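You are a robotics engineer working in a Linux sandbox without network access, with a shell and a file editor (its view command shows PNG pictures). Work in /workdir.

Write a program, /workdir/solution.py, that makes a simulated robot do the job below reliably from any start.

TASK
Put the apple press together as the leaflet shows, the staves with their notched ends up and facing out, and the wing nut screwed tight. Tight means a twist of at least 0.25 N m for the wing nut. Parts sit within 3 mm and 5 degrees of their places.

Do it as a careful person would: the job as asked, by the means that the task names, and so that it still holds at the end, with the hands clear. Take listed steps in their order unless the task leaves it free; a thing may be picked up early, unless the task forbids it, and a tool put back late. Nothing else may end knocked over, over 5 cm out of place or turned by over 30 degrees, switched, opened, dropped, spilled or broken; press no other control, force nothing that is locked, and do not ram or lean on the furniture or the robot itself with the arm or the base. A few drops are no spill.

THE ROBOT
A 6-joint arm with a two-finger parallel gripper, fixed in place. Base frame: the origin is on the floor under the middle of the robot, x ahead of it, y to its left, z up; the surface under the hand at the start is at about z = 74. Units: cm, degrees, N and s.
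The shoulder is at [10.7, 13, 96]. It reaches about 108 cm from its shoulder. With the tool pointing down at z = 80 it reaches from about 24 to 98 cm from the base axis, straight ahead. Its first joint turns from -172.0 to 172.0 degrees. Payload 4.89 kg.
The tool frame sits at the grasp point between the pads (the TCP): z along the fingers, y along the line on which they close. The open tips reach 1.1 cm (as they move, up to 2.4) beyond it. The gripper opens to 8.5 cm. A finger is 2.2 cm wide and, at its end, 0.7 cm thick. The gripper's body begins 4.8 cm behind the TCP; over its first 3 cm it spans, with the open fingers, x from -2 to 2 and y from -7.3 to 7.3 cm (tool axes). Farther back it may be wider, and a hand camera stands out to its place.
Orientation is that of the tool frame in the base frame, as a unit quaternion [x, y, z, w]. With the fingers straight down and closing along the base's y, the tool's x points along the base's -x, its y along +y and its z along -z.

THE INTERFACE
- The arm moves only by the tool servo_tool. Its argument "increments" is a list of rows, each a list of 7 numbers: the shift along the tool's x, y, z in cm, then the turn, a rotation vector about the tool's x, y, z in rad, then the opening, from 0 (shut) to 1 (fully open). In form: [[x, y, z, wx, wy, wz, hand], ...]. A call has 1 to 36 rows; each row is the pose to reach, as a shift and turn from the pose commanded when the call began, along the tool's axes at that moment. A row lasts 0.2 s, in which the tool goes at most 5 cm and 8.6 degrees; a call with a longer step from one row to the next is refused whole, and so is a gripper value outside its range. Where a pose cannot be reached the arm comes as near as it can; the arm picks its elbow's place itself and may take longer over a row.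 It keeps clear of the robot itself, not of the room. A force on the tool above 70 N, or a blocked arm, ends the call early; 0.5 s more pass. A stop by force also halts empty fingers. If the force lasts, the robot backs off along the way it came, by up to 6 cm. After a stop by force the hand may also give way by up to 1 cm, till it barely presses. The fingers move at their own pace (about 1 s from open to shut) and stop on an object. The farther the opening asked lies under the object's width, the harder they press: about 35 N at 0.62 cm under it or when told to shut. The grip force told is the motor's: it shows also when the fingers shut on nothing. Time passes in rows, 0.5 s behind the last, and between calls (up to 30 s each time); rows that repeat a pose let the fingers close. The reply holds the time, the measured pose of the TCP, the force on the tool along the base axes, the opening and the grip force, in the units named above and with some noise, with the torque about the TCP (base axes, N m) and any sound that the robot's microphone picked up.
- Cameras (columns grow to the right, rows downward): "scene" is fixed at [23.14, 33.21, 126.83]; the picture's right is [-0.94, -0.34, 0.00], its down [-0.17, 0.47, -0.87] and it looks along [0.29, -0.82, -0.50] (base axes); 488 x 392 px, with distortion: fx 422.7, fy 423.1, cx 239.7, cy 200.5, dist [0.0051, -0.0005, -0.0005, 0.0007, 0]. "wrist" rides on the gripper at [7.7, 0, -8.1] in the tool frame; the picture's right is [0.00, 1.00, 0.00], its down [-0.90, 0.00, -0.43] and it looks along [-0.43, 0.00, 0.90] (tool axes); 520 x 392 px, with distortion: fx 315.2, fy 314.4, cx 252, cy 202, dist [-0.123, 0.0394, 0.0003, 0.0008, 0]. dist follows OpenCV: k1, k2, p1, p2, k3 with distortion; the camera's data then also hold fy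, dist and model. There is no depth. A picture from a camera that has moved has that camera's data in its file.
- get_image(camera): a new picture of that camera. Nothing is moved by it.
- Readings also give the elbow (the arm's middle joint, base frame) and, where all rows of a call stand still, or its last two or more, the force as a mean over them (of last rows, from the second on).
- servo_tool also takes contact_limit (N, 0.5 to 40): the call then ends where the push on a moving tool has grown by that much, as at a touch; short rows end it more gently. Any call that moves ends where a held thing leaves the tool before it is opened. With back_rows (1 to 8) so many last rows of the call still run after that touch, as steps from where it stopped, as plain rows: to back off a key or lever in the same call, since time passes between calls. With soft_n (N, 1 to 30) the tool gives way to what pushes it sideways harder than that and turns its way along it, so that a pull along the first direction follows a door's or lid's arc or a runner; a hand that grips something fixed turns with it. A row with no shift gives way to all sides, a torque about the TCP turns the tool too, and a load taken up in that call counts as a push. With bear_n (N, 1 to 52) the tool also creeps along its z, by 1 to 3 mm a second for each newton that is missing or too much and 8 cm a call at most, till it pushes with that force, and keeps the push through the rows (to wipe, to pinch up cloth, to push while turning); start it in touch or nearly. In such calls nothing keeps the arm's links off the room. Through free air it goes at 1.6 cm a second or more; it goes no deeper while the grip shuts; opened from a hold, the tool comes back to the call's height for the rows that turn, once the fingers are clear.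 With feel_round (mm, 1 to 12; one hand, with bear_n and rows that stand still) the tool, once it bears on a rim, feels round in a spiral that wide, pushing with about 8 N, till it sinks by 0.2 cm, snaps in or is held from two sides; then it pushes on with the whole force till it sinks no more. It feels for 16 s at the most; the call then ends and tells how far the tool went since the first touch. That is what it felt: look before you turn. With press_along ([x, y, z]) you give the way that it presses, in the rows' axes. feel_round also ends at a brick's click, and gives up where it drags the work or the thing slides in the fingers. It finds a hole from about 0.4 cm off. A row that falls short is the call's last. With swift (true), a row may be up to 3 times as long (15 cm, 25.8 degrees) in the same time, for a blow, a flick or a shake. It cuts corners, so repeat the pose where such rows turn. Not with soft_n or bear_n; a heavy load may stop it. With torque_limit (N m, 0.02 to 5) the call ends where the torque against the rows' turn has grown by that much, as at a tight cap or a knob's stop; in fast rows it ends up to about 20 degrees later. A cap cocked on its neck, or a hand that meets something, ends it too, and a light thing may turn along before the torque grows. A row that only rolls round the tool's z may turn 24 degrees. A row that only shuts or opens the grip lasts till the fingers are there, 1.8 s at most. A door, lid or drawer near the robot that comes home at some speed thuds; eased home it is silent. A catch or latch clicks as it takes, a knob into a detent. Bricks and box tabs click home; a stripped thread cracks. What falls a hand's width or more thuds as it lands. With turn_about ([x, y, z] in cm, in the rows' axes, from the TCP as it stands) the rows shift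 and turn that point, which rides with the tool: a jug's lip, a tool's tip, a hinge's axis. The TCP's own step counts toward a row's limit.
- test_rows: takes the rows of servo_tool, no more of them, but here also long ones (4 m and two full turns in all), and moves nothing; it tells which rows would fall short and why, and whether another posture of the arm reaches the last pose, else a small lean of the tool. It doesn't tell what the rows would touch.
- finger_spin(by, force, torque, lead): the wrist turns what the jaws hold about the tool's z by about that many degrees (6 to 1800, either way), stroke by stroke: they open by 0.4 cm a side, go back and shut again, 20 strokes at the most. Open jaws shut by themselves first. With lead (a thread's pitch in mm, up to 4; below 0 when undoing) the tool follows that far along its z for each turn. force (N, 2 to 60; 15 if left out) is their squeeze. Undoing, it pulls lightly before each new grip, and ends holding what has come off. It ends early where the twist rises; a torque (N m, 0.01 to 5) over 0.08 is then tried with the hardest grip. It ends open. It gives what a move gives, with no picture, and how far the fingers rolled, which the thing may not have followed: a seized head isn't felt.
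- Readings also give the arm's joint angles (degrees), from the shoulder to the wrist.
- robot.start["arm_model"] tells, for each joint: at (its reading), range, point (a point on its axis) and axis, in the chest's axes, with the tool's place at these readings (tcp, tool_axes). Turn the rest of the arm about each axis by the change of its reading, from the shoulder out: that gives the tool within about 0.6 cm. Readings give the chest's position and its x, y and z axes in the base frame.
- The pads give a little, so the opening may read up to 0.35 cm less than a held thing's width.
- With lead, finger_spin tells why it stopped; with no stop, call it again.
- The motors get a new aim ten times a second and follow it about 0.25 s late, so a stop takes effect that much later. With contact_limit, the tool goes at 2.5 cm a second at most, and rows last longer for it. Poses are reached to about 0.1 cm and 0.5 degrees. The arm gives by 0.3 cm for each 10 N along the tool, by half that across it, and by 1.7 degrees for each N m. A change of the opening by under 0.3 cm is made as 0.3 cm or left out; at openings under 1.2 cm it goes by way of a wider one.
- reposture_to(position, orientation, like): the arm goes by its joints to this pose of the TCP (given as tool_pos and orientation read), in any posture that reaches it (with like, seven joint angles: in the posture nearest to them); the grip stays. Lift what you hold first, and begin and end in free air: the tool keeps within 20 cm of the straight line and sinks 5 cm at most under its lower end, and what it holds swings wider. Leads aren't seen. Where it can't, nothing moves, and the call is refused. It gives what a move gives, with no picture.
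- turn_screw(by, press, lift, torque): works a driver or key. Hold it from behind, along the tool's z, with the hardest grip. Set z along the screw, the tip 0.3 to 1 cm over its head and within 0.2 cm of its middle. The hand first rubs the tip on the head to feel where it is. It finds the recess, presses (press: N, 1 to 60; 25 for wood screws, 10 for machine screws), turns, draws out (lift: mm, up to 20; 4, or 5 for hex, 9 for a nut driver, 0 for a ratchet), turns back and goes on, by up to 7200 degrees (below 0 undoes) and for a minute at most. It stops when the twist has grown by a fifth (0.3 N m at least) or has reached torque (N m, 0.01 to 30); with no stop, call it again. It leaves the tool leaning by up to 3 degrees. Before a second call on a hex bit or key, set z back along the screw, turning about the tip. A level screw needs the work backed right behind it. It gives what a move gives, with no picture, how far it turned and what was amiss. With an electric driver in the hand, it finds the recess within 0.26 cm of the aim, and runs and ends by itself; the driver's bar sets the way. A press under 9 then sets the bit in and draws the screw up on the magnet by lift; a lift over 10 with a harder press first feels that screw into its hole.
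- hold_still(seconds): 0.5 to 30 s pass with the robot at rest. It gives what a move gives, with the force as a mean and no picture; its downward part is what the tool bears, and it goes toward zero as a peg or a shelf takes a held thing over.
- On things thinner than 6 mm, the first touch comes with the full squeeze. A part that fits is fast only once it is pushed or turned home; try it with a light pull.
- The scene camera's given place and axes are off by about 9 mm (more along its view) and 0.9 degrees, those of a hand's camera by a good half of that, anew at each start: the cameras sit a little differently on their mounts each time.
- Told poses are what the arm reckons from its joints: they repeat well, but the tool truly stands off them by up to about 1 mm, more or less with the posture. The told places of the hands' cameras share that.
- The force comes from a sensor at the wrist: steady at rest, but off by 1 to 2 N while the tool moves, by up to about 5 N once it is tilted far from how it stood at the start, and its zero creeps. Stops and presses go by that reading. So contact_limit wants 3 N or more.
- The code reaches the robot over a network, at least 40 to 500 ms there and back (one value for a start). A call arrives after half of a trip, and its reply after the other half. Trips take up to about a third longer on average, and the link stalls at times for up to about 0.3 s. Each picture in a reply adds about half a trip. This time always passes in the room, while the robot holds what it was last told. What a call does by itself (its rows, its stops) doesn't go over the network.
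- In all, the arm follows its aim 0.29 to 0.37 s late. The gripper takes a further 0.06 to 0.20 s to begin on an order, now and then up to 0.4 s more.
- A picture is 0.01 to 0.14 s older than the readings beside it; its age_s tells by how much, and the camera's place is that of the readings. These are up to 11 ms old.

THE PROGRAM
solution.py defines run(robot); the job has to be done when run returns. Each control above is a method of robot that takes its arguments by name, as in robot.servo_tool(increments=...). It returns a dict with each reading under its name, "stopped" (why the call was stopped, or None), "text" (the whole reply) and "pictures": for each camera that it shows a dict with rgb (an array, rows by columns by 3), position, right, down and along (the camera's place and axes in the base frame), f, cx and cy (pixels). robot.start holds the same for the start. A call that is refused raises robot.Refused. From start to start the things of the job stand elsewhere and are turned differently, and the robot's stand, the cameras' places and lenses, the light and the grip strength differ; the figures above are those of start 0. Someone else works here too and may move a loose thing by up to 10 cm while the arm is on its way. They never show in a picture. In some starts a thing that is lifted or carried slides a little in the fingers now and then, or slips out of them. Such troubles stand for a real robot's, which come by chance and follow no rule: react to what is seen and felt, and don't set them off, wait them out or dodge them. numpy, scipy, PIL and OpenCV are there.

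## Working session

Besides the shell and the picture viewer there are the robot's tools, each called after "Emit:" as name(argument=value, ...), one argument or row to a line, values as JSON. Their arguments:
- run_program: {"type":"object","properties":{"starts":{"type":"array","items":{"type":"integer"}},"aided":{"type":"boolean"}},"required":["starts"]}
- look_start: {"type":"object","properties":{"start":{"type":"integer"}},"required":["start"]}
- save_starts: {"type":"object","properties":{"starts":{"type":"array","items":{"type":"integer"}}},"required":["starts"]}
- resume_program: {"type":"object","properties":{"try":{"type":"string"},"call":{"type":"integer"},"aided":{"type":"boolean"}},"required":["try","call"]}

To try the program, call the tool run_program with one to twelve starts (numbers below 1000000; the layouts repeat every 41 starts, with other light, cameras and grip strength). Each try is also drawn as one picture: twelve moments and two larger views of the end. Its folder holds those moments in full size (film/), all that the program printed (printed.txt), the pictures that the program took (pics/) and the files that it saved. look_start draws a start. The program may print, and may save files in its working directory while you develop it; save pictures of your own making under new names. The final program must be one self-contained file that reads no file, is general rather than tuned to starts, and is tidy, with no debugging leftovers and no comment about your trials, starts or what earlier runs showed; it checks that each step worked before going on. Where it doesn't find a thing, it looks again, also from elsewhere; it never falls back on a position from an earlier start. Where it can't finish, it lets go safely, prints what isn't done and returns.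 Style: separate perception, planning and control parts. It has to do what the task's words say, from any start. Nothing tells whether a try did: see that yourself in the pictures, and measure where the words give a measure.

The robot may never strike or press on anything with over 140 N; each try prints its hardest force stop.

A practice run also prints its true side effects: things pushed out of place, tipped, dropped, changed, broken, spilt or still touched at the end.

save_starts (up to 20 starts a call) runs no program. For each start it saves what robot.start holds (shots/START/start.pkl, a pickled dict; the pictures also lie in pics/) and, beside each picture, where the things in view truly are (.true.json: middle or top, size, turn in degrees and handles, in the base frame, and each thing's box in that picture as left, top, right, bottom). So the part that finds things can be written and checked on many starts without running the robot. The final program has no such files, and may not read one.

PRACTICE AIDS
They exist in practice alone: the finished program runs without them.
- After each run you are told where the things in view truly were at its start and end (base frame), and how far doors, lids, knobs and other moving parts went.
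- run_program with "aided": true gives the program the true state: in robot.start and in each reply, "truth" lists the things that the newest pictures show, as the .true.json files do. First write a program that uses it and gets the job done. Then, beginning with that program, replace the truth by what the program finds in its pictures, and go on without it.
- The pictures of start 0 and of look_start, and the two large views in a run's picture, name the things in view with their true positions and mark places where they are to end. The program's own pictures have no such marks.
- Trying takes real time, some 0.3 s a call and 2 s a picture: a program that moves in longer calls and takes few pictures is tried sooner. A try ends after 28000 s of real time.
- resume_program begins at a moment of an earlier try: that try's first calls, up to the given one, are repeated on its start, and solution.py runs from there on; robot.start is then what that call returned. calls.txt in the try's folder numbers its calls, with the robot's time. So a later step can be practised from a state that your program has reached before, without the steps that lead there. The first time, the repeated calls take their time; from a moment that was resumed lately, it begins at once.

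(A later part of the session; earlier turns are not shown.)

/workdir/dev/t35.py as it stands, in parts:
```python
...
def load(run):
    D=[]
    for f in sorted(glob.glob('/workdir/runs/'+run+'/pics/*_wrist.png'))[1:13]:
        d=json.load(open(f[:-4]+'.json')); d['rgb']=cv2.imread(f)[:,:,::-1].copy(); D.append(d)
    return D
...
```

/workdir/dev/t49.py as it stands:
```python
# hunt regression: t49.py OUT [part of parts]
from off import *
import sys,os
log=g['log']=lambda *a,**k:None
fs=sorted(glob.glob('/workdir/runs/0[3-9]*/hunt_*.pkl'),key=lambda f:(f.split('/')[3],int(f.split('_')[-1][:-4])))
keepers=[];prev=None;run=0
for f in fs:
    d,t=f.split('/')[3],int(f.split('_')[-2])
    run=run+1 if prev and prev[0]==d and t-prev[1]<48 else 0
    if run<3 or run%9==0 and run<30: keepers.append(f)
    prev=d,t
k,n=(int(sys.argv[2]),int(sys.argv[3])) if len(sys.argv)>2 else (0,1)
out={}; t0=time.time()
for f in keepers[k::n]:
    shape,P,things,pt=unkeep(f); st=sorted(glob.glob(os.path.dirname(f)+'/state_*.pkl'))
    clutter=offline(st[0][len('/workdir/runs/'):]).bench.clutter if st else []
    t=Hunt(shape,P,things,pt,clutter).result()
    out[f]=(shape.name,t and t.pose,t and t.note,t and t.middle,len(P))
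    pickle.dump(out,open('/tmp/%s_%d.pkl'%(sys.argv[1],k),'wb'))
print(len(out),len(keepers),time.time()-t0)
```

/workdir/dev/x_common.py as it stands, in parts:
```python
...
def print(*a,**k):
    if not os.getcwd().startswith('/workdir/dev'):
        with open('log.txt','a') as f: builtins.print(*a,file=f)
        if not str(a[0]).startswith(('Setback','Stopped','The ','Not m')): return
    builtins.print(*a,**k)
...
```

```bash
cd /workdir/dev; cat /tmp/old.log; python3 - <<'E'
import glob,pickle
fs=sorted(glob.glob('/workdir/runs/0[3-9]*/hunt_*.pkl'),key=lambda f:(f.split('/')[3],int(f.split('_')[-1][:-4])))
keepers=[];prev=None;run=0
for f in fs:
    d,t=f.split('/')[3],int(f.split('_')[-2])
    run=run+1 if prev and prev[0]==d and t-prev[1]<48 else 0
    if run<3 or run%9==0 and run<30: keepers.append(f)
    prev=d,t
print(len(keepers),len(pickle.load(open('/tmp/old_0.pkl','rb'))))
E
ps aux | grep python | head; export OMP_NUM_THREADS=1 OPENBLAS_NUM_THREADS=1; (nohup python3 t49.py new 0 2 > /tmp/new0.log 2>&1 &) ; cat src/g_job.py | head -330
```

```text
451 407
agent    15325  0.0  0.0   4320  2584 ?        S    18:44   0:00 grep python
# =============================================================================
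# The job
# =============================================================================

STEPS = [STRAINER, *[STAVE] * 8, HOOP, FOLLOWER, BLOCK, COLLAR, NUT]
SEATS = {STRAINER: FLOOR, HOOP: FLOOR + STAVE_SHOULDER, FOLLOWER: 5.4, BLOCK: 14.6, COLLAR: 17.0, NUT: THREAD_START}
NUT_SEAT = 18.2
TIGHT = 0.42
TRIES, SEARCHES = 20, 3

# The offsets at which a part is tried in its place; each LOOK begins with a new picture.
LOOK = np.zeros((1, 3))
PROBES = np.r_[LOOK, LOOK, circle(0.18, count=4)[[1, 3, 0, 2]], LOOK, circle(0.33, count=8)[[2, 6, 1, 5, 3, 7, 0, 4]]]

# From where to look at a point: degrees round from the robot's side, and degrees below level.
SIDES = ((-65, 62), (65, 62), (160, 75), (0, 45))
BASE_SIDES = ((-95, 70), (0, 50), (95, 70))
SEARCH_SIDES = ((-40, 55), (40, 55), (-130, 72), (120, 72))


class Bench:
    """What stands where on the table, and the looking that keeps this true."""

    def __init__(self, arm):
        self.arm, self.base, self.table = arm, None, None
        self.mounted, self.loose, self.scenery, self.clutter = [], [], [], []

    def things(self, without=None):
        known = [self.base, *self.mounted, *self.loose, *self.scenery]
        return [thing for thing in known if thing and thing is not without]

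    def obstacles(self, without=None):
        return self.things(without) + self.clutter

    def missing(self):
        """The shape of each part that is not accounted for."""
        known = [thing.shape for thing in [*self.mounted, *self.loose, self.arm.load] if thing]
        return [shape for k, shape in enumerate(STEPS) if STEPS[:k].count(shape) >= known.count(shape)]

    def places(self, shape):
        """The poses on the press that a part of this shape can be put to."""
        if shape is NUT:
            return raised(self.base.pose, SEATS[NUT]) @ spins(30)[:6]
        if shape is not STAVE:
            return [raised(self.base.pose, SEATS[shape]) @ turn("z", 90)]
        pockets = self.base.pose @ spins(45) @ shift(STAVE_MIDDLE, 0, FLOOR)
        pockets = np.array([pose for pose in pockets if all(gap(pose, part.pose)[0] > 1 for part in self.mounted)])
        room = np.min([shape_cloud(STAVE).distance(raised(pockets, height), self.loose) for height in (0, 8)], 0)
        return pockets[room > 0.3] if (room > 0.3).any() else pockets

    def built_up(self, shape):
        """The fixed things, with the press as it will stand by the time the last part of a shape is taken."""
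        last = len(STEPS) - 1 - STEPS[::-1].index(shape)
        later = [Thing(kind, place) for kind in set(STEPS[len(self.mounted):last]) for place in self.places(kind)]
        return [self.base, *self.mounted, *later, *self.scenery, *self.clutter]

    def travel(self, goal, opening=None):
        """Takes the hand to a pose by a free route; returns whether there was one."""
        arm = self.arm
        opening = None if arm.load else opening
        task = arm.aim, goal, max(arm.opening, opening or 0), self.obstacles()
        for path in itertools.islice(carries(*task, arm.load, self.table) if arm.load else routes(*task), 5):
            log("NOTE path refused", arm.robot.test_rows(increments=arm.rows(path[np.unique(np.linspace(0, len(path) - 1, 30).astype(int))]))["text"][:300]) if arm.load and not arm.can_follow(path) else 0  #D
            if arm.can_follow(path):
                arm.jaws = opening or arm.jaws
                arm.fly(path)
                return True
        return False

    def look_at(self, point, distance, side, dip):
        for view in views_near(point, distance, bearing(point) + side, dip, self.obstacles(), self.arm.load)[:8]:
            if self.travel(view, WIDEST):
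                return [self.arm.picture()]
        return []

    def look_round(self, point, distance, sides=SIDES):
        point = np.r_[point[:2], TABLE + 3]
        return [picture for side, dip in sides for picture in self.look_at(point, distance, side, dip)]

    def survey(self, middle):
        """Looks over the whole table about a bearing, and finds all things; returns whether the base is among them."""
        arm, pictures = self.arm, []
        arm.glide(aloft(arm.aim, 114), 4)
        for side in (0, 45, -45):
            pictures += [arm.picture() for view in survey_views(middle + side) if self.travel(view, WIDEST)]
            arm.eye.learn_told(pictures)
            arm.eye.balance(pictures)
            if self.meet_base(pictures):
                break
        else:
            return False
        volume = Volume(pictures, *AREA)
        self.scenery += find(HOLDER, volume, pictures, self.things())
        for shape in LOOKS:
            if shape in STEPS:
                self.loose += find(shape, volume, pictures, self.things(), STEPS.count(shape))
        self.table = table_in(pictures)
        self.search(self.base.middle)
        self.clutter = [Thing(Clutter(pictures, self.things(), self.table), np.eye(4))]
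        return True

    def meet_base(self, pictures):
        """Finds the base, adds close pictures of it, and by them finds how the camera sits on the hand."""
        volume = Volume(pictures, *AREA, cell=1.0)
        for pose in volume.candidates(BASE, resting(BASE), ALL_WAYS, 2):
            self.base, self.arm.eye.mount = Thing(BASE, pose), self.arm.eye.told
            fit(self.base, in_view(self.base, pictures), reaches=(14, 10, 6, 4, 3), calibrate=True)
            self.scenery = find(LEAFLET, volume, pictures, [self.base], least=0.2)
            centre = carry(self.base.pose, 5 * UP)
            close = [picture for side, dip in BASE_SIDES for picture in self.look_at(centre, 33, side, dip)]
            pictures[:0] = close
            if self.calibrate(pictures, close) > 0.5:
                return True
        return False

    def calibrate(self, pictures, close):
        """Fits the base and the camera's mount, from farther afield if need be; returns the share seen in place."""
        for reaches in ((12, 8, 5, 3), (20, 14, 8, 5, 3), (32, 20, 12, 8, 5, 3), (20, 12, 8, 5, 3)):
            fit(self.base, in_view(self.base, pictures), reaches=reaches, calibrate=True)
            self.base = best_fit(BASE, self.base.pose @ spins(45), close, reaches=(3, 2))[0]
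            share = fit(self.base, in_view(self.base, pictures), reaches=(3, 2, 2), calibrate=True)
            log("base %.2f" % share)  #D
            if share > 0.8:
                break
        return share

    def follow_base(self):
        """Finds the base again; what is mounted goes with it."""
        pictures, base = self.look_round(self.base.pose[:3, 3], 40), self.base
        volume = Volume(pictures, base.middle[:2] - 30, base.middle[:2] + 30)
        starts = [base.pose]
        for pose in volume.candidates(BASE, resting(BASE), ALL_WAYS, 1):
            starts += list(best_fit(BASE, [pose], pictures, reaches=(10, 6, 3))[0].pose @ spins(45))
        seen = best_fit(BASE, starts, pictures, self.scenery, (6, 3, 2))[0]
        for _ in range(2):
            change = seen.pose @ inverse(base.pose)
            for thing in [base, *self.mounted]:
                thing.pose = change @ thing.pose
            fit(seen, pictures or [self.arm.picture()], reaches=(3, 2), others=self.things(base))
        log("  base again", base.pose[:2, 3], heading_of(base.pose))  #D
        return pictures

    def take_stock(self, point, pictures):
        """Strikes off the parts that the pictures don't show where they were, and hunts for all missing ones."""
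        near = [part for part in self.loose if np.linalg.norm((part.middle - point)[:2]) < 28]
        gone = [part for part in near if belied(part, pictures, self.things(part), 0.45)]
        self.loose = [part for part in self.loose if part not in gone]
        for shape in self.missing() if pictures else ():
            keep("hunt", shape, pictures, self.things(), point)  #D
            part = Hunt(shape, pictures, self.things(), point, self.clutter).result(self.places(shape))
            if part and part.askew:
                closer = self.look_round(part.middle, 28 + max(part.middle[2] - TABLE - 3, 0))
                keep("hunt", shape, closer + pictures, self.things(), part.middle)  #D
                part = Hunt(shape, closer + pictures, self.things(), part.middle, self.clutter).result([part.pose])
                part = None if not closer or part and belied(part, closer, self.things(), 0.4) else part
            if part and self.table.distance(part.middle) < 0:
                log("  found", shape.name, true_near(part))  #D
                (self.mounted if self.in_place(part) else self.loose).append(part)

    def in_place(self, part):
        """Whether a part whose turn it is sits in a place on the press."""
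        if part.shape is NUT or part.shape is not STEPS[len(self.mounted)]:
            return False
        gaps = [gap(place @ like_turn(part.shape, place, part.pose), part.pose) for place in self.places(part.shape)]
        return any(distance < 0.25 and angle < 3 for distance, angle in gaps)

    def review(self, point):
        """Brings the knowledge of things about a point up to date."""
        if np.linalg.norm((point - self.base.middle)[:2]) < 18:
            self.take_stock(point, self.follow_base())
        else:
            self.take_stock(point, self.look_round(point, 42))

    def search(self, point, shapes=STEPS):
        """Looks about a point in ever wider rings, for as long as a part of these shapes is missing."""
        for spot in point + np.r_[np.zeros((1, 3)), circle(28, count=6), circle(56, count=12)]:
            if set(self.missing()) & set(shapes) and self.table.distance(spot) < 0:
                self.take_stock(spot, self.look_round(spot, 48, SEARCH_SIDES))

    def confirm(self, part, pictures):
        """Whether the last picture shows the part about where it was; all of them then refine its pose."""
        look, others, shape = LOOKS[part.shape], self.things(part), part.shape
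        if part.askew:
            seen = best_fit(shape, [part.pose], part.askew + pictures, others, (3, 2), part.play)[0]
            share = 1 - belied(seen, pictures[-1:], others, 0.35)
        else:
            poses = [spun(part.pose, shape, degrees) for degrees in look.spins]
            seen, share = best_fit(shape, poses, pictures[-1:], others, look.reaches)
            if len(pictures) > 1 and np.linalg.norm(seen.middle - part.middle) < 0.5:
                seen = best_fit(shape, [part.pose, seen.pose], pictures, others, (3, 2))[0]
        log("  confirm %.2f" % share, off(part.pose, seen.pose))  #D
        if share > 0.42:
            part.pose = seen.pose
        else:  #D
            overlay("%04d_lost" % self.arm.reading["t"], pictures[-1], [seen], others=others)  #D
        return share > 0.42

    def sight_base(self, picture):
        """The change of pose that takes the base to where the picture shows it."""
        seen, others = Thing(BASE, self.base.pose), self.things(self.base)
        fit(seen, [picture], UNMOVED, others=others)
        log("  base", off(self.base.pose, seen.pose)[[0, 1, 5]])  #D
        overlay("%04d_base" % picture.time, picture, [seen], others=others)  #D
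        if gap(seen.pose, self.base.pose)[0] > 0.4 or belied(seen, [picture], others, 0.25):
            raise Setback("the base is not where it was", self.base.middle)
        return seen.pose @ inverse(self.base.pose)

    def astray(self):
        """Looks at the press; returns the mounted parts that have swung about the spindle, and those not seen."""
        pictures = self.look_round(self.base.pose[:3, 3], 45, SIDES[:2])
        lengthwise = [part for part in self.mounted if part.shape in (HOOP, BLOCK)]
        for part in lengthwise:
            part.pose = swung(part, pictures, self.things(part))
        angles = [wrap(heading_of(part.pose) - heading_of(self.places(part.shape)[0]), 180) for part in lengthwise]
        return ([part for part, angle in zip(lengthwise, angles) if abs(angle) > 2.5],
                [part for part in self.mounted if belied(part, pictures, self.things(part), 0.15)])


class Job:
    """The steps of the leaflet, each tried again until it is seen and felt to have worked."""

    def __init__(self, robot):
        self.robot, self.arm = robot, Arm(robot)
        self.bench = Bench(self.arm)
        self.move, self.shunned, self.doubts, self.twist = None, [], [], 0.0

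    def planner(self, shape):
        return Planner(shape, self.bench.places(shape), self.bench.obstacles(), self.bench.table, self.shunned)

    def options(self, parts, foresight):
        """Yields the moves that could come next, the most urgent first.

        With foresight, parts that the growing press would cut off are fetched nearer.  Then comes the best
        move for one of the parts whose turn it is, and last the moves that clear their neighbours away.
        """
        for part in self.bench.loose if foresight else ():
            if cut_off(part, self.bench.built_up(part.shape)):
                log("NOTE cut off", part.shape.name)  #D
                yield from ((part, move) for move in self.planner(part.shape).shift_aside(part))
        part, move = self.planner(parts[0].shape).fetch(parts)
        if np.isfinite(move.cost):
            yield part, move
        for part, other in itertools.product(parts, self.bench.loose):
            needed = room_between(part, other) + 1
            for move in self.planner(other.shape).shift_aside(other) if other not in parts and needed < FAR else ():
                if room_between(part, Thing(other.shape, move.target)) > needed:
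                    yield other, move

    def choose(self, parts, foresight):
        """The next part to take and a move for it that has a free route, or None."""
        bench = self.bench
        for _ in range(6):
            part, move = next(self.options(parts, foresight), (None, None))
            if not part:
                break
            log(part.shape.name, part.middle, "cost %.1f" % move.cost, move.final, "lean %.0f" % (180 - lean_of(part.pose @ move.hold)))  #D
            start = raised(part.pose, 2.5) @ move.hold
            goal = raised(move.target, self.height_over(part.shape, move)) @ move.hold
            held = Thing(part.shape, inverse(move.hold))
            if next(routes(start, goal, move.grasp.width, bench.obstacles(part), held), None) is not None:
                return part, move
            self.shunned += [part.pose @ move.hold, move.target @ move.hold]
        return None

    def scoop(self, part):
        """Takes a strainer that lies upside down by its rim, if there is a way; returns whether it is held."""
        for move in scoops(part, self.bench.obstacles(part)):
            if all(gap(part.pose @ move.hold, other)[1] > 25 for other in self.shunned):
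                log("NOTE scoop", (part.pose @ move.hold)[:3, 2:].T)  #D
                self.take(part, move)
                hold = like_turn(STRAINER, np.eye(4), self.move.hold @ inverse(move.grasp.pose)) @ move.grasp.pose
                self.move, self.arm.load.pose = move._replace(hold=hold), inverse(hold)
                return True
        return False

    def nudge(self, parts):
        """Slides one of the parts, none of which can be gripped where it lies, to where it has more room."""
        arm, bench = self.arm, self.bench
        arm.set_jaws(0)
        for part in parts:
            untried = (push for push in pushes(part, bench.obstacles(part), bench.table)
                       if all(gap(push[0], other)[0] > 2 for other in self.shunned))
            for start, end in itertools.islice(untried, 4):
                if bench.travel(start @ shift(z=-STAND_OFF)):
                    log("NOTE nudge", part.shape.name, part.middle, (end - start)[:3, 3], start[:3, 2])  #D
                    bench.loose.remove(part)
                    if arm.feel_toward(start, 0.5, 5) or arm.feel_toward(end, 0.5, 5):
                        self.shunned.append(start)
                    say(arm, "pushed %s" % off(end, arm.pose))  #D
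                    arm.glide(between(arm.aim, start, 0.05) @ shift(z=-STAND_OFF))
                    return bench.review(part.middle + (end - start)[:3, 3])
        raise Setback(f"found no way to move the {parts[0].shape.name}", parts[0].middle)

    @staticmethod
    def height_over(shape, move):
        return overhead(shape, move.target) if move.final else 2.0

    def approach(self, part, move):
        """Brings the open hand round a part, looking twice on the way; returns the move as it is then."""
        arm, planned, pictures = self.arm, part.pose @ move.hold, []
        for back in (4.0, 0.0):
            pictures.append(arm.picture())
            if not self.bench.confirm(part, pictures):
                self.bench.loose.remove(part)
                raise Setback(f"the {part.shape.name} is not where it was", part.middle)
            move = adapted(move, part, planned)
            goal = part.pose @ move.hold
            if gap(planned, goal)[0] > 1.0 or gap(planned, goal)[1] > 10:
                raise Setback(f"the {part.shape.name} stands otherwise than was thought")
            if arm.feel_toward(goal @ shift(z=-back), 0.5, 6) and gap(arm.pose, goal)[0] > 0.35:
                raise Setback(f"the hand met something on its way to the {part.shape.name}", part.middle)
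        return move

    def take(self, part, move):
        """Grips a part and lifts it."""
        arm, planned, jaws = self.arm, part.pose @ move.hold, jaws_round(move.grasp, True)
        clear = planned @ shift(z=-STAND_OFF)
        if not self.bench.travel(clear, jaws):
            self.shunned.append(planned)
            raise Setback(f"found no way to the {part.shape.name}")
        try:
            move = self.approach(part, move)
            slack = to_twist(inverse(arm.pose) @ part.pose @ move.hold) * [1, 0, 1, 0, 1, 0]
            arm.set_jaws(0)
            say(arm, "shut")  #D
            if abs(arm.opening - move.grasp.width) > 0.5:
                arm.set_jaws(jaws)
                raise Setback(f"the fingers did not close squarely on the {part.shape.name}", part.middle)
        except Setback:
            self.shunned.append(planned)
```

```bash
cd /workdir/dev; sed -n 330,620p src/g_job.py
```

```text
            self.shunned.append(planned)
            arm.glide(clear)
            raise
        self.bench.loose.remove(part)
        self.move, arm.load = move, Load(part.shape, from_twist(slack) @ inverse(move.hold), arm.opening)
        sabotage(self, "lift")  #D
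        arm.glide(raised(arm.aim, 2.5), 1.0)

    def bring(self, move, doubt):
        """Carries the load to just above its target, looking at both; returns the tool's pose for the target."""
        arm, bench, load = self.arm, self.bench, self.arm.load
        height = self.height_over(load.shape, move)
        if not bench.travel(raised(move.target, height) @ inverse(load.pose)):
            self.shunned.append(move.target @ move.hold)
            raise Setback(f"found no way to carry the {load.shape.name}")
        sabotage(self, "over")  #D
        picture = arm.picture()
        keep("held", load.shape, [picture], bench.things(), load.pose)  #D
        if move.final and load.shape is STAVE and load.turn_round(picture, bench.things()):
            self.move = move._replace(hold=inverse(load.pose))
            raise Setback("the stave was taken the wrong way round")
        share = load.follow(picture, bench.things(), doubt)
        if not move.final:
            return move.target @ inverse(load.pose)
        if share < 0.2:
            raise Setback(f"the {load.shape.name} is not in the fingers as it was taken")
        change = bench.sight_base(picture)
        if height > move.entry + 2:
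            arm.glide(raised(move.target, move.entry + 1.5) @ inverse(load.pose))
            change = bench.sight_base(arm.picture())
        return change @ move.target @ inverse(load.pose)

    def lower(self, goal, entry, pushes=4):
        """Lowers the load by touch toward a goal, a little harder after each stop; returns how far short it ends."""
        arm, stops = self.arm, 0
        arm.line_up(raised(goal, entry + 0.6), arm.load.pose[:3, 3])
        short, unloaded = entry + 0.6, arm.reading["contact_force"][2]
        while stops < pushes and short > -1.2:
            if short > entry - 0.5 > 0.3:
                stopped = arm.feel_toward(raised(arm.aim, entry - 0.8 - short), 0.2, 4 + 3 * stops)
            elif short > 1.2:
                stopped = arm.feel_toward(raised(arm.aim, 0.6 - short), 0.5, 7 + 2 * stops)
            else:
                stopped = arm.feel_toward(raised(arm.aim, -1.5 - short), 0.2, 5 + 2 * stops)
            if stopped and "blocked" in arm.reading["stopped"]:
                self.shunned.append(goal)
                raise Setback(f"the arm met something in lowering the {arm.load.shape.name}")
            short, stops = arm.pose[2, 3] - goal[2, 3], stops + stopped
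            say(arm, "down %s" % loc(goal @ arm.load.pose, arm.pose @ arm.load.pose))  #D
            if stopped and short < 0.3 or arm.reading["contact_force"][2] > unloaded + 12:
                break
        return short

    def seat(self, move):
        """Lowers the load into its place; where it lands on a rim, looks again and feels round for the way in."""
        arm, name = self.arm, self.arm.load.shape.name
        for k, offset in enumerate(PROBES):
            if not offset.any():
                goal = self.bring(move, float(k == 0))
            short = self.lower(shift(*move.target[:3, :3] @ offset) @ goal, move.entry, 2 if offset.any() else 4)
            log("   seat %d short %.2f" % (k, short), "err", (inverse(flat(0, 0, heading_of(goal), 0))[:3, :3] @ off(goal @ arm.load.pose, arm.pose @ arm.load.pose)[:3])[:2])  #D
            if -1.0 < short < min(0.55 * move.entry, 0.8):
                return
            arm.glide(raised(arm.pose, move.entry + 0.8 - short), 1.0)
        self.shunned.append(move.target @ move.hold)
        raise Setback(f"the {name} would not go into its place", self.bench.base.middle)

    def release(self, move):
        """Lets go of the load and draws the hand back; returns the part."""
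        arm = self.arm
        part, arm.load = Thing(arm.load.shape, move.target), None
        (self.bench.mounted if move.final else self.bench.loose).append(part)
        arm.set_jaws(jaws_round(move.grasp, False))
        arm.glide(arm.aim @ shift(z=-STAND_OFF))
        return part

    def put_down(self, move):
        """Sets the load down on the table."""
        self.lower(self.bring(move, 1), move.entry)
        part = self.release(move)
        if lean_of(part.pose) > 1:
            self.bench.loose.remove(part)
            self.bench.review(part.middle)

    def put_on(self, move):
        """Puts the load on the press, and looks whether it stays there."""
        arm, bench = self.arm, self.bench
        self.seat(move)
        part = self.release(move)
        picture = arm.picture()
        overlay("%04d_left" % picture.time, picture, [part], others=bench.things(part))  #D
        if belied(part, [picture], bench.things(part), 0.2):
            bench.mounted.remove(part)
            bench.review(part.middle)
            if part.shape in bench.missing():
                bench.mounted.append(part)

    def square_up(self):
        """Turns the hoop and the block back to their places, if they have swung about the spindle."""
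        arm, bench = self.arm, self.bench
        for _ in range(4):
            ways = [(part, *way) for part in bench.astray()[0] for way in self.planner(part.shape).swing_back(part)]
            if not ways:
                return
            part, grasp, path = ways[0]
            if bench.travel(path[0] @ shift(z=-STAND_OFF), jaws_round(grasp, True)):
                if not arm.feel_toward(path[0], 0.5, 6):
                    arm.set_jaws(0)
                    say(arm, "NOTE swing %s" % part.shape.name)  #D
                    arm.follow(path[1:], contact_limit=10)
                    say(arm, "swung")  #D
                    part.pose = arm.pose @ inverse(path[0]) @ part.pose
                    arm.set_jaws(jaws_round(grasp, False))
                arm.glide(arm.aim @ shift(z=-STAND_OFF))

    def screw_on(self, move):
        """Sets the nut on the spindle and turns it, stroke by stroke, until it is tight."""
        arm, bench = self.arm, self.bench
        targets = move.target @ spins(10)
        roll = joints_for(targets @ inverse(arm.load.pose))[:, 5]
        self.seat(move._replace(target=targets[np.nan_to_num(np.abs(roll + 155), nan=360).argmin()]))
        turned, stroke, tight = 0, 250, False
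        for _ in range(30):
            start = arm.pose
            stopped = arm.roll(stroke, bear_n=4, soft_n=2, torque_limit=0.2)
            turned += wrap(heading_of(start) - heading_of(arm.pose) - stroke / 2) + stroke / 2
            say(arm, "turn %.0f %s %s" % (turned, off(start, arm.pose)[:3], arm.reading["wrist_torque"]))  #D
            if arm.load:
                top = arm.pose[2, 3] + PITCH * turned / 360
                self.try_thread(turned if stopped else 0)
            if stopped and (tight := self.tighten()):
                break
            depth, stroke = min(0.15 + PITCH * turned / 360, THREAD_START - NUT_SEAT), 180
            self.regrip((start[:2, 3] + arm.pose[:2, 3]) / 2, top - depth)
        arm.set_jaws(NUT_SPAN + 1.4)
        arm.glide(raised(arm.aim, STAND_OFF))
        if not tight:
            raise Setback("the wing nut does not get tight", bench.base.middle)
        log("   tight after", turned)  #D
        if abs(0.15 + PITCH * turned / 360 - (THREAD_START - NUT_SEAT)) > 0.3:
            self.doubts.append("The wing nut got tight at another height than that of its seat.")
        bench.mounted.append(Thing(NUT, flat(*bench.base.pose[:2, 3], heading_of(arm.pose) + 90, TABLE + NUT_SEAT)))

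    def try_thread(self, bound_after):
        """Pulls lightly at the nut, which is no load any more if the thread holds it.

        A nut that bound after so many degrees of its first stroke sits cocked, and is first turned back.
        """
        arm = self.arm
        if bound_after:
            arm.roll(-bound_after - 20, soft_n=2)
        seated = arm.pose
        if not arm.feel_toward(raised(seated, 0.9), 0.1, 8):
            raise Setback("the wing nut did not take the thread")
        say(arm, "pull %s" % off(seated, arm.pose))  #D
        arm.load = None
        arm.glide(seated)

    def regrip(self, centre, height):
        """Lets go of the nut and takes it again half a turn back, if the wrist has room for that."""
        arm = self.arm
        upright = flat(*centre, heading_of(arm.pose), height) @ turn("x", 180)
        back = 180 if arm.reading["joint angles"][-1] > 15 else 0
        arm.set_jaws(NUT_SPAN + 1.4)
        arm.fly([upright @ turn("z", -angle) for angle in range(0, back + 1, 20)])
        arm.set_jaws(0)

    def tighten(self):
        """Turns on in small steps; returns whether the twist has become enough."""
        for _ in range(10):
            self.arm.roll(3)
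            log("   twist", self.arm.reading["wrist_torque"])  #D
            self.twist = self.arm.reading["wrist_torque"][2]
            if self.twist > TIGHT:
                return True
        return False

    def empty_hand(self):
        """Sets a load that could not be mounted down on a free spot, if there is a way to one."""
        load = self.arm.load
        for move in self.planner(load.shape).set_aside(self.move):
            if self.bench.travel(raised(move.target, self.height_over(load.shape, move)) @ inverse(load.pose)):
                return self.put_down(move)
        self.bench.review(self.put_straight_down())

    def put_straight_down(self):
        """Sets the load on whatever is under it; returns where that is."""
        arm = self.arm
        arm.feel_toward(raised(arm.aim, TABLE - arm.aim[2, 3]), 0.5, 6)
        part = self.release(self.move._replace(target=arm.pose @ arm.load.pose, final=False))
        self.bench.loose.remove(part)
        return part.middle

    def advance(self, shape, foresight):
        """Makes the next move toward mounting a part of a shape."""
        if self.arm.load:
            self.empty_hand()
        parts = [part for part in self.bench.loose if part.shape is shape]
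        if not parts:
            raise Lost(f"the {shape.name} is nowhere to be seen", self.bench.base.middle)
        if shape is STRAINER and lean_of(parts[0].pose) > 160 and self.scoop(parts[0]):
            return
        choice = self.choose(parts, foresight)
        if not choice:
            self.nudge(parts)
            return
        if shape is NUT and choice[1].final:
            self.square_up()
        self.take(*choice)
        if not self.move.final:
            self.put_down(self.move)
        elif shape is NUT:
            self.screw_on(self.move)
        else:
            self.put_on(self.move)

    def mount(self, shape):
        """Gets one more part of a shape onto the press; returns whether it is there."""
        bench, count, where, searches = self.bench, len(self.bench.mounted), None, 0
        self.shunned = []
        for attempt in range(TRIES):
            try:
                if where is not None:
                    point, where = where, None
                    bench.review(point)
                    bench.search(point, [shape])
                if len(bench.mounted) == count:
                    self.advance(shape, attempt < 3)
            except Setback as setback:
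                print(f"Setback: {setback}")
                where, searches = setback.where, searches + isinstance(setback, Lost)
                say(self.arm, "at %s" % self.arm.pose[:3, 3])  #D
            if len(bench.mounted) > count or searches == SEARCHES:
                break
        return len(bench.mounted) > count

    def assemble(self):
        """Does the steps in their order, as far as they can be done."""
        bench = self.bench
        if bench.base:  #D
            bench.survey = lambda middle: True  #D
        if not bench.survey(bearing(aim_of(self.robot.start["pictures"]["scene"]))):
            raise Setback("the base of the press was not found")
        while len(bench.mounted) < len(STEPS):
            shape = STEPS[len(bench.mounted)]
            save_state(self)  #D
            if len(bench.mounted) >= RATE.get("until", 99):  #D
                return  #D
            if not self.mount(shape):
                raise Setback(f"the {shape.name} could not be mounted")

    def finish(self):
        """Leaves the hand empty and clear of the press, and looks at the result."""
        bench = self.bench
        for let_go in (self.empty_hand, self.put_straight_down):
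            try:
                if self.arm.load:
                    let_go()
            except Setback as setback:
                print(f"Setback: {setback}")
        if bench.mounted:
            self.doubts += [f"The {part.shape.name} is not seen in its place." for part in sum(bench.astray(), [])]

    def report(self):
        left = ", ".join(shape.name for shape in STEPS[len(self.bench.mounted):])
        lines = self.doubts + ([f"Not mounted: {left}."] if left else [])
        return "\n".join(lines) or f"The press is put together; its wing nut is tight at {self.twist:.2f} N m."


def run(robot):
    robot = Counted(robot)  #D
    job = Job(robot)
    resume(job)  #D
    for stage in (job.assemble, job.finish):
        try:
            stage()
        except Exception as error:  # whatever ends the work, the hand is still to be emptied and drawn back
            print(f"Stopped: {error}")
            __import__("traceback").print_exc(file=__import__("sys").stdout)  #D
    print(job.report())
```

```bash
cd /workdir/dev; export OMP_NUM_THREADS=1 OPENBLAS_NUM_THREADS=1; (nohup sh -c 'while kill -0 14049 2>/dev/null; do sleep 5; done; python3 t49.py new 1 2 > /tmp/new1.log 2>&1' >/dev/null 2>&1 &); cat src/d_find.py
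```

```text
# =============================================================================
# Perception: finding things on the table
# =============================================================================

AREA = np.array([(-25.0, -125.0), (130.0, 125.0)])
ROBOT_FOOT = 60.0
LAYERS = np.array([0.4, 1.1, 1.9, 3.2, 5.0, 7.0, 8.8, 10.3])


def aim_of(camera):
    """The point just over the table at which a fixed camera looks."""
    eye, along = np.array(camera["position"]), np.array(camera["along"])
    return eye + along * (TABLE + 6 - eye[2]) / along[2]


def resting(shape, tilt=np.eye(4)):
    """The shape, tilted so, on the table with its middle over the origin."""
    middle, lowest = carry(tilt, shape.middle), carry(tilt, shape.corners)[:, 2].min()
    return shift(-middle[0], -middle[1], TABLE - lowest) @ tilt


class Volume:
    """A grid over a stretch of the table, and where each of its points lies in some pictures."""

    def __init__(self, pictures, low, high, layers=LAYERS, cell=0.5):
        self.low, self.cell, self.layers = np.array(low, float), cell, layers
        self.points = grid(*(np.arange(a, b, cell) for a, b in zip(low, high)), [TABLE])[:, :, 0].astype(np.float32)
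        self.views, self.made = [], {}
        for picture in pictures:
            rough = self.points[::8, ::8]
            inside = np.any([picture.within(picture.project(rough + z * UP), -60) for z in layers[[0, -1]]], 0)
            if inside.any():
                window = tuple(slice(max(8 * index.min() - 8, 0), 8 * index.max() + 8) for index in np.nonzero(inside))
                pixels = np.array([picture.project(self.points[window] + z * UP) for z in layers], np.float32)
                self.views.append((picture, (slice(None), *window), pixels, picture.shows(pixels)))
        self.count = self.votes(lambda picture: np.ones(picture.size[::-1], np.float32))

    def votes(self, map_of):
        """At each point, the sum over the pictures of a map's value."""
        total = np.zeros((len(self.layers), *self.points.shape[:2]), np.float32)
        for picture, window, pixels, shown in self.views:
            total[window] += sample(map_of(picture), pixels) * shown
        return total

    def evidence(self, colour):
        """Near 1 where all pictures show the colour; below zero where they show the bare table."""
        if colour not in self.made:
            votes = self.votes(lambda picture: picture.map(colour))
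            if colour != "steel":
                votes -= self.votes(lambda picture: picture.map("empty") * (1 - picture.map(colour)))
            self.made[colour] = votes / (self.count + 0.3)
        return self.made[colour]

    def candidates(self, shape, rest, headings, count):
        """The likeliest poses of a shape that lies on the table as rest says."""
        evidence = self.evidence(shape.colour)
        span = np.arange(-1, 1.001, 1 / np.ceil((shape.radius + 2) / self.cell))
        span *= self.cell / (span[1] - span[0])
        scores = np.zeros((len(headings), *evidence.shape[1:]), np.float32)
        for score, heading in zip(scores, headings):
            around = carry(inverse(turn("z", heading) @ rest), grid(span, span, TABLE + self.layers))
            distance = shape.distance(around)
            inside = (distance < 0.15) & (distance > -3.0)
            shell = (distance > 0.8) & (distance < 2.0) & inside.any((0, 1))
            for k in np.nonzero(inside.any((0, 1)))[0]:
                score += cv2.filter2D(evidence[k], -1, np.float32(inside[..., k] / inside.sum()))
                score -= cv2.filter2D(evidence[k].clip(0), -1, np.float32(0.7 * shell[..., k] / shell.sum()))
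        best, found = scores.max(0), []
        peaks = np.argwhere((best == ndimage.maximum_filter(best, 5)) & (best > 0.08))
        for i, j in peaks[np.argsort(-best[tuple(peaks.T)])][:count]:
            found.append(flat(*self.points[i, j, :2], headings[scores[:, i, j].argmax()], 0) @ rest)
        return found


def belied(thing, pictures, others, least):
    """Whether the pictures should show the thing well, but have less than a share of its edges in place."""
    good, total = np.sum([Edges(picture, thing, 3, others).agreement(2) for picture in pictures] + [(0, 0)], axis=0)
    log("    support %s %.2f of %d" % (thing.shape.name, good / max(total, 1), total))  #D
    return total > 50 and good < least * total


def in_view(thing, pictures):
    return [picture for picture in pictures if picture.within(picture.project(thing.middle), -40)]


def spun(pose, shape, degrees):
    """The pose turned about the upright through the shape's middle."""
    middle = shift(*carry(pose, shape.middle))
    return middle @ turn("z", degrees) @ inverse(middle) @ pose


def turned_about_middle(shape, axis, degrees):
    return shift(*shape.middle) @ turn(axis, degrees) @ shift(*-shape.middle)


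def best_fit(shape, poses, pictures, others=(), reaches=(5, 3, 2), play=STANDING):
    """Fits the shape from each pose; returns the best thing, and the share of its edges that is seen."""
    fits = []
    for pose in poses:
        thing = Thing(shape, pose)
        showing = in_view(thing, pictures)
        fits.append((thing, fit(thing, showing, play, reaches, others) if showing else 0))
    return max(fits, key=lambda found: found[1], default=(None, 0))


def swung(part, pictures, others):
    """The pose in which the pictures show a part that is free to swing about the spindle."""
    starts = [part.pose @ turn("z", degrees) for degrees in range(0, 180, 12)]
    near, share = best_fit(part.shape, starts[:1], pictures, others, (6, 3, 2), ON_SPINDLE)
    far, better = best_fit(part.shape, starts[1:], pictures, others, (6, 3, 2), ON_SPINDLE)
    log("  swung %s %.2f %.1f  %.2f %.1f" % (part.shape.name, share, off(part.pose, near.pose)[5], better, off(part.pose, far.pose)[5]))  #D
    seen = part if max(share, better) < 0.4 else far if better > share + 0.04 else near
    return part.pose @ turn("z", heading_of(seen.pose) - heading_of(part.pose))


def room_at(points, things):
    """The distance of each point from the nearest of the things; below zero inside one."""
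    distances = [thing.shape.distance(carry(inverse(thing.pose), points)) for thing in things]
    return np.min(distances, 0) if things else np.full(points.shape[:-1], 99.0)


def overlaps(thing, others):
    inner = (thing.shape.corners + thing.shape.middle) / 2
    return room_at(carry(thing.pose, np.r_[inner, thing.shape.middle[None]]), others).min() < -0.1


Look = namedtuple("Look", "headings spins reaches")
ROUND, TWOFOLD, ALL_WAYS = (0,), range(0, 180, 10), range(0, 360, 10)
LOOKS = {
    LEAFLET: Look(range(0, 360, 6), (0, 180), (25, 15, 8, 4, 2)),
    HOLDER: Look(TWOFOLD, (0,), (8, 5, 3, 2)),
    FOLLOWER: Look(ROUND, (0,), (6, 3, 2)),
    BLOCK: Look(TWOFOLD, (0,), (6, 3, 2)),
    HOOP: Look(TWOFOLD, (0, -7, 7, -14, 14), (6, 4, 3, 2)),
    STRAINER: Look(ROUND, (0, 11, 22, 33), (5, 3, 2)),
    COLLAR: Look(ROUND, (0,), (6, 3, 2)),
    NUT: Look(ALL_WAYS, (0, 180), (6, 3, 2)),
    STAVE: Look(TWOFOLD, (0, -20, 20, 180, 160, 200), (6, 4, 3, 2)),
}


def usual_rest(shape):
    return resting(shape, turn("x", 90 * (shape is NUT)))


def find(shape, volume, pictures, others, number=1, least=0.4):
    """Finds up to a number of things of one shape, at rest on the table, that are not among the others."""
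    look, found, kept = LOOKS[shape], [], []
    for pose in volume.candidates(shape, usual_rest(shape), look.headings, 2 * number + 3):
        if not overlaps(Thing(shape, pose), others):
            poses = [spun(pose, shape, degrees) for degrees in look.spins]
            found.append(best_fit(shape, poses, pictures, others, look.reaches))
    for thing, share in sorted(found, key=lambda pair: -pair[1]):
        if share > least and len(kept) < number and not overlaps(thing, [*others, *kept]):
            kept.append(thing)
    return kept


def distance_to(mask):
    return cv2.distanceTransform(np.uint8(mask < 0.5), cv2.DIST_L2, 3)


def promise(picture, shape, others):
    """A map: 1 where the shape's colour shows and no known thing explains it, below 0 where the shape can't be.

    The strainer is as grey as the table, so its holes stand for its colour.
    """
    explained, covered = picture.map("hand").copy(), picture.map("hand").copy()
    for thing in others:
        mask = picture.paint(thing.shape, thing.pose)
        alike = thing.shape.colour in (shape.colour, "paper")
        covered = np.maximum(covered, mask)
        explained = np.maximum(explained, mask if alike else mask * (picture.map(thing.shape.colour) > 0.3))
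    colour = picture.map(shape.colour)
    if shape is STRAINER:
        colour = cv2.morphologyEx(colour, cv2.MORPH_CLOSE, np.ones((13, 13), np.uint8))
        telling = np.clip(1 - distance_to(picture.map("spots")) / 6, 0.2, 1)
    else:
        telling = cv2.dilate(explained, np.ones((5, 5), np.uint8)) == 0
    return cv2.blur(colour * telling, (3, 3)) - np.minimum(distance_to(np.maximum(colour, covered)) / 4, 2)


OTHER_RESTS = {
    STAVE: [turn("y", 90), turn("y", -90), turn("x", 90), turn("x", -90), turn("x", 180)],
    STRAINER: [turn("x", 180)],
    FOLLOWER: [FOLLOWER_ON_SIDE],
    BLOCK: [turn("x", 90), turn("y", 90)],
    NUT: [np.eye(4), turn("x", -90)],
}


def rests_near(thing):
    """The poses in which a thing would be at rest on the table, about where it is and pointing as it does."""
    poses = []
    for rest in [usual_rest(thing.shape), *(resting(thing.shape, tilt) for tilt in OTHER_RESTS.get(thing.shape, ()))]:
        axis = turn("y", -90 * (abs(rest[2, 2]) < 0.7))
        heading = heading_of(thing.pose @ axis) - heading_of(rest @ axis)
        poses += [flat(*thing.middle[:2], heading + half, 0) @ rest for half in (0, 180)]
    return poses


class Hunt:
    """The search for one thing about a point, however it may lie."""

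    def __init__(self, shape, pictures, others, point, clutter=()):
        self.shape, self.pictures, self.others, self.area = shape, pictures, others, (point[:2] - 32, point[:2] + 32)
        self.maps = {picture: promise(picture, shape, others) for picture in pictures}
        skin = np.concatenate([solid.skin(0.8) for solid in shape.solids])
        self.skin = np.random.default_rng(0).permutation(skin)[:80]
        self.volume = Volume(pictures, *self.area, np.arange(0.4, 24, 0.8), 0.8)
        self.cells = self.volume.points + self.volume.layers[:, None, None, None] * UP
        self.room = room_at(self.cells, [*others, *clutter])

    def worth(self, points):
        """How well sets of points cover the promise of the pictures and keep out of other things."""
        index = (points - self.cells[0, 0, 0])[..., [2, 0, 1]].reshape(-1, 3).T / self.volume.cell
        room = ndimage.map_coordinates(self.room, index, order=1, mode="nearest").reshape(points.shape[:-1])
        worth = 4 * (room + 0.35).clip(-1, 0)
        for picture, values in self.maps.items():
            pixels = picture.project(points)
            worth += sample(values, pixels) * picture.within(pixels) / len(self.maps)
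        return worth.mean(-1)

    def swarm(self):
        """Poses of any tilt that have much worth, found by trial from the cells where the promise is greatest."""
        random = np.random.default_rng(0)
        skin = (np.r_[SIEVE_HOLES, circle(1, HUB_TOP, 2)] if self.shape is STRAINER else self.skin) - self.shape.middle
        votes = self.volume.votes(self.maps.get) * (self.room > 0.2)
        seeds = self.cells[votes > max(1.2, 0.6 * votes.max())]
        if not len(seeds):
            return []

        def rated(turns, middles):
            points = skin @ turns.swapaxes(-1, -2) + middles[..., None, :]
            lift = np.clip(TABLE - points[..., 2].min(-1), 0, None)[..., None] * UP
            return self.worth(points + lift[..., None, :]), turns, middles + lift

        turns = Rotation.from_quat(random.normal(size=(8000, 4))).as_matrix()
        anchors = np.einsum("ijk,ik->ij", turns, random.choice(skin, len(turns)))
        worth, turns, middles = rated(turns, random.choice(seeds, len(turns)) - anchors)
        best = np.argsort(-worth)[:40]
        turns, middles = turns[best], middles[best]
        for size in np.geomspace(1.0, 0.1, 24):
            steps = size * random.normal(size=(40, 24, 6)) * (np.arange(24) > 0)[:, None]
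            nudges = Rotation.from_rotvec(0.3 * steps[..., 3:].reshape(-1, 3)).as_matrix().reshape(40, 24, 3, 3)
            tried = rated(nudges @ turns[:, None], middles[:, None] + 0.7 * steps[..., :3])
            worth, turns, middles = (values[np.arange(40), tried[0].argmax(1)] for values in tried)
        poses = []
        for k in np.argsort(-worth):
            pose = frame(turns[k], middles[k]) @ shift(*-self.shape.middle)
            if not any(gap(pose, other)[0] < 1.5 and gap(pose, other)[1] < 25 for other in poses):
                poses.append(pose)
        return poses[:5]

    def fits(self, poses, play):
        """The fits from these poses that the pictures bear out and that rest on something, with their marks."""
        found = []
        for pose in poses:
            thing, share = best_fit(self.shape, [pose], self.pictures, self.others, (6, 4, 3, 2), play)
            points = carry(thing.pose, 0.9 * self.skin + 0.1 * self.shape.middle)
            worth, room = self.worth(points), np.minimum(room_at(points, self.others), points[:, 2] - TABLE)
            if share > 0.4 and worth > 0.08 and -0.7 < room.min() < 0.9:
                thing.note = "%.2f %.2f %.2f" % (share, worth, room.min())  #D
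                thing.play = play
                found.append((share + 0.2 * worth + 0.03 * thing.pose[2, 2] + 0.05 * (play is STANDING), thing))
        return sorted(found, key=lambda pair: -pair[0])

    def result(self, guesses=()):
        """The thing, or None if it is not there."""
        shape, look = self.shape, LOOKS[self.shape]
        usual = Volume(self.pictures, *self.area).candidates(shape, usual_rest(shape), look.headings, 12)
        usual = [pose for pose in usual if not overlaps(Thing(shape, pose), self.others)][:2]
        usual = [spun(pose, shape, degrees) for pose in usual for degrees in look.spins]
        tilted = [*guesses, *self.swarm()]
        flips = [turned_about_middle(shape, axis, angle) for axis, angle in zip("xxyz", (0, 180, 180, 180))]
        nudges = [turned_about_middle(shape, axis, angle) for axis in "xyz" for angle in (-30, -12, 12, 30)]
        free = self.fits(usual + [pose @ flip for pose in tilted for flip in flips], ANY_WAY)
        leads = [thing for _, thing in free[:1]] + [Thing(shape, pose) for pose in tilted[:2]]
        rests = [(lead, pose) for lead in leads for pose in rests_near(lead)]
        lying = self.fits(usual + [pose for _, pose in rests], STANDING)
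        if not lying or lying[0][0] < 1.0:
            stacked = [shift(*lead.middle - carry(pose, shape.middle)) @ pose for lead, pose in rests]
            free += self.fits(stacked, ANY_WAY)
            for changes in (nudges, flips, nudges) if free else ():
                best = max(free, key=lambda pair: pair[0])[1]
                free += self.fits([best.pose @ change for change in changes], ANY_WAY)
        thing = max(lying + free, key=lambda pair: pair[0], default=(0, None))[1]
        if thing:  #D
            log("  hunt %s %.2f" % (shape.name, max(m for m, _ in lying + free)), thing.middle, "down", thing.pose[2, :3], "free" * (thing.play is ANY_WAY), thing.note)  #D
        if thing and (thing.play is ANY_WAY or lean_of(thing.pose @ inverse(usual_rest(shape))) > 5):
            thing.askew = self.pictures
        return thing


FAST = np.array([0.08, 0.06, 0.08, 0.01, 0.01, 0.01])
SLACK = np.array([0.3, 0.06, 0.3, 0.01, 0.08, 0.01])


class Load(Thing):
    """A part between the fingers; its pose is in the tool's frame."""

    def __init__(self, shape, pose, width):
        super().__init__(shape, pose)
        self.width = width

    def turn_round(self, picture, others):
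        """Turns a stave that is held by its head round, if that is what the picture shows; returns whether it is."""
        other = self.pose @ shift(STAVE_HEAD) @ turn("z", 180) @ shift(-STAVE_HEAD)
        shares = [fit(Thing(STAVE, pose), [picture], FAST, (3, 2), others, held=True) for pose in (self.pose, other)]
        if shares[1] > max(shares[0] + 0.1, 0.35):
            self.pose = other
        return self.pose is other

    def follow(self, picture, others, doubt=1.0):
        """Follows the part if it has slid down or swung between the pads; returns the share of it that is seen.

        The fit is less exact than the pose known from the grasp, so a change has to be clear, by the doubt.
        """
        down = -picture.tool[2, :3] * [1, 0, 1]

        def sight(depth, angle, play, reaches):
            seen = Thing(self.shape, shift(*depth * down) @ turn("y", angle) @ self.pose)
            return fit(seen, [picture], play, reaches, others, held=True, pivot=inverse(self.pose)[:3, 3]), seen

        options = [(sight(0, 0, FAST, (3, 2))[0], self.pose)]
        for depth in np.arange(0.2, 1.7, 0.2):
            share, seen = sight(depth, 0, FAST, (4, 2))
            options.append((share - 0.05 * doubt, shift(*((seen.middle - self.middle) @ down) * down) @ self.pose))
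        for depth, angle in itertools.product((0, 0.5), (0, -5, 5, -12, 12)):
            share, seen = sight(depth, angle, SLACK, (6, 3, 2))
            options.append((share - 0.15 * doubt, seen.pose))
        share, pose = max(options, key=lambda option: option[0])
        log("  held %.2f %.2f %.2f" % (options[0][0], max(o[0] for o in options[1:9]), max(o[0] for o in options[9:])), loc(self.pose, pose))  #D
        self.pose = pose
        overlay("%04d_held" % picture.time, picture, [], [self], others)  #D
        return share


def table_in(pictures):
    """The upright prism over the table's top."""
    volume = Volume(pictures, *AREA, layers=np.ones(1), cell=2.0)
    bare = volume.votes(lambda picture: cv2.blur(picture.map("table"), (5, 5)))[0] > 0.6
    patches = ndimage.label(ndimage.binary_opening(bare, np.ones((3, 3))))[0]
    top = volume.points[patches == np.bincount(patches[patches > 0], minlength=2).argmax()]
    return Solid(np.r_[top - 50 * UP, top + 50 * UP])


class Clutter:
    """Whatever else stands on the table or behind it: the space that no picture shows as empty or as a known thing."""

    def __init__(self, pictures, known, table):
        self.cell, heights = 2.0, np.arange(1.0, 40, 2.0)
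        volume = Volume(pictures, *AREA, layers=heights, cell=self.cell)

        def unexplained(picture):
            mask = picture.map("empty").copy()
            for thing in known:
                picture.paint(thing.shape, thing.pose, mask)
            return 1 - cv2.dilate(cv2.blur(mask, (3, 3)), np.ones((7, 7), np.uint8))

        empty = volume.votes(lambda picture: cv2.blur(picture.map("empty"), (7, 7))) > 0.8
        foot = (volume.votes(unexplained)[0] > 0.6) & ~empty[0]
        reach = np.linalg.norm(volume.points[..., :2], axis=2, keepdims=True).clip(1)
        nearer = volume.points * (1 - 12 * np.array([1, 1, 0]) / reach)
        foot &= (np.minimum(table.distance(volume.points), table.distance(nearer)) < -1) & (reach[..., 0] > ROBOT_FOOT)
        filled = ndimage.binary_opening(foot, np.ones((2, 2))) & ~np.logical_or.accumulate(empty, 0)
        filled[0, 0, 0] = True
        self.field = (ndimage.distance_transform_edt(~filled) - 1) * self.cell
        self.origin = np.array([TABLE + heights[0], *AREA[0]])

    def distance(self, points):
        index = (points[..., [2, 0, 1]] - self.origin) / self.cell
        above = np.maximum(index[..., 0] - len(self.field) + 1, 0) * self.cell
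        found = ndimage.map_coordinates(self.field, index.reshape(-1, 3).T, order=1, mode="nearest")
        return found.reshape(above.shape) + above
```

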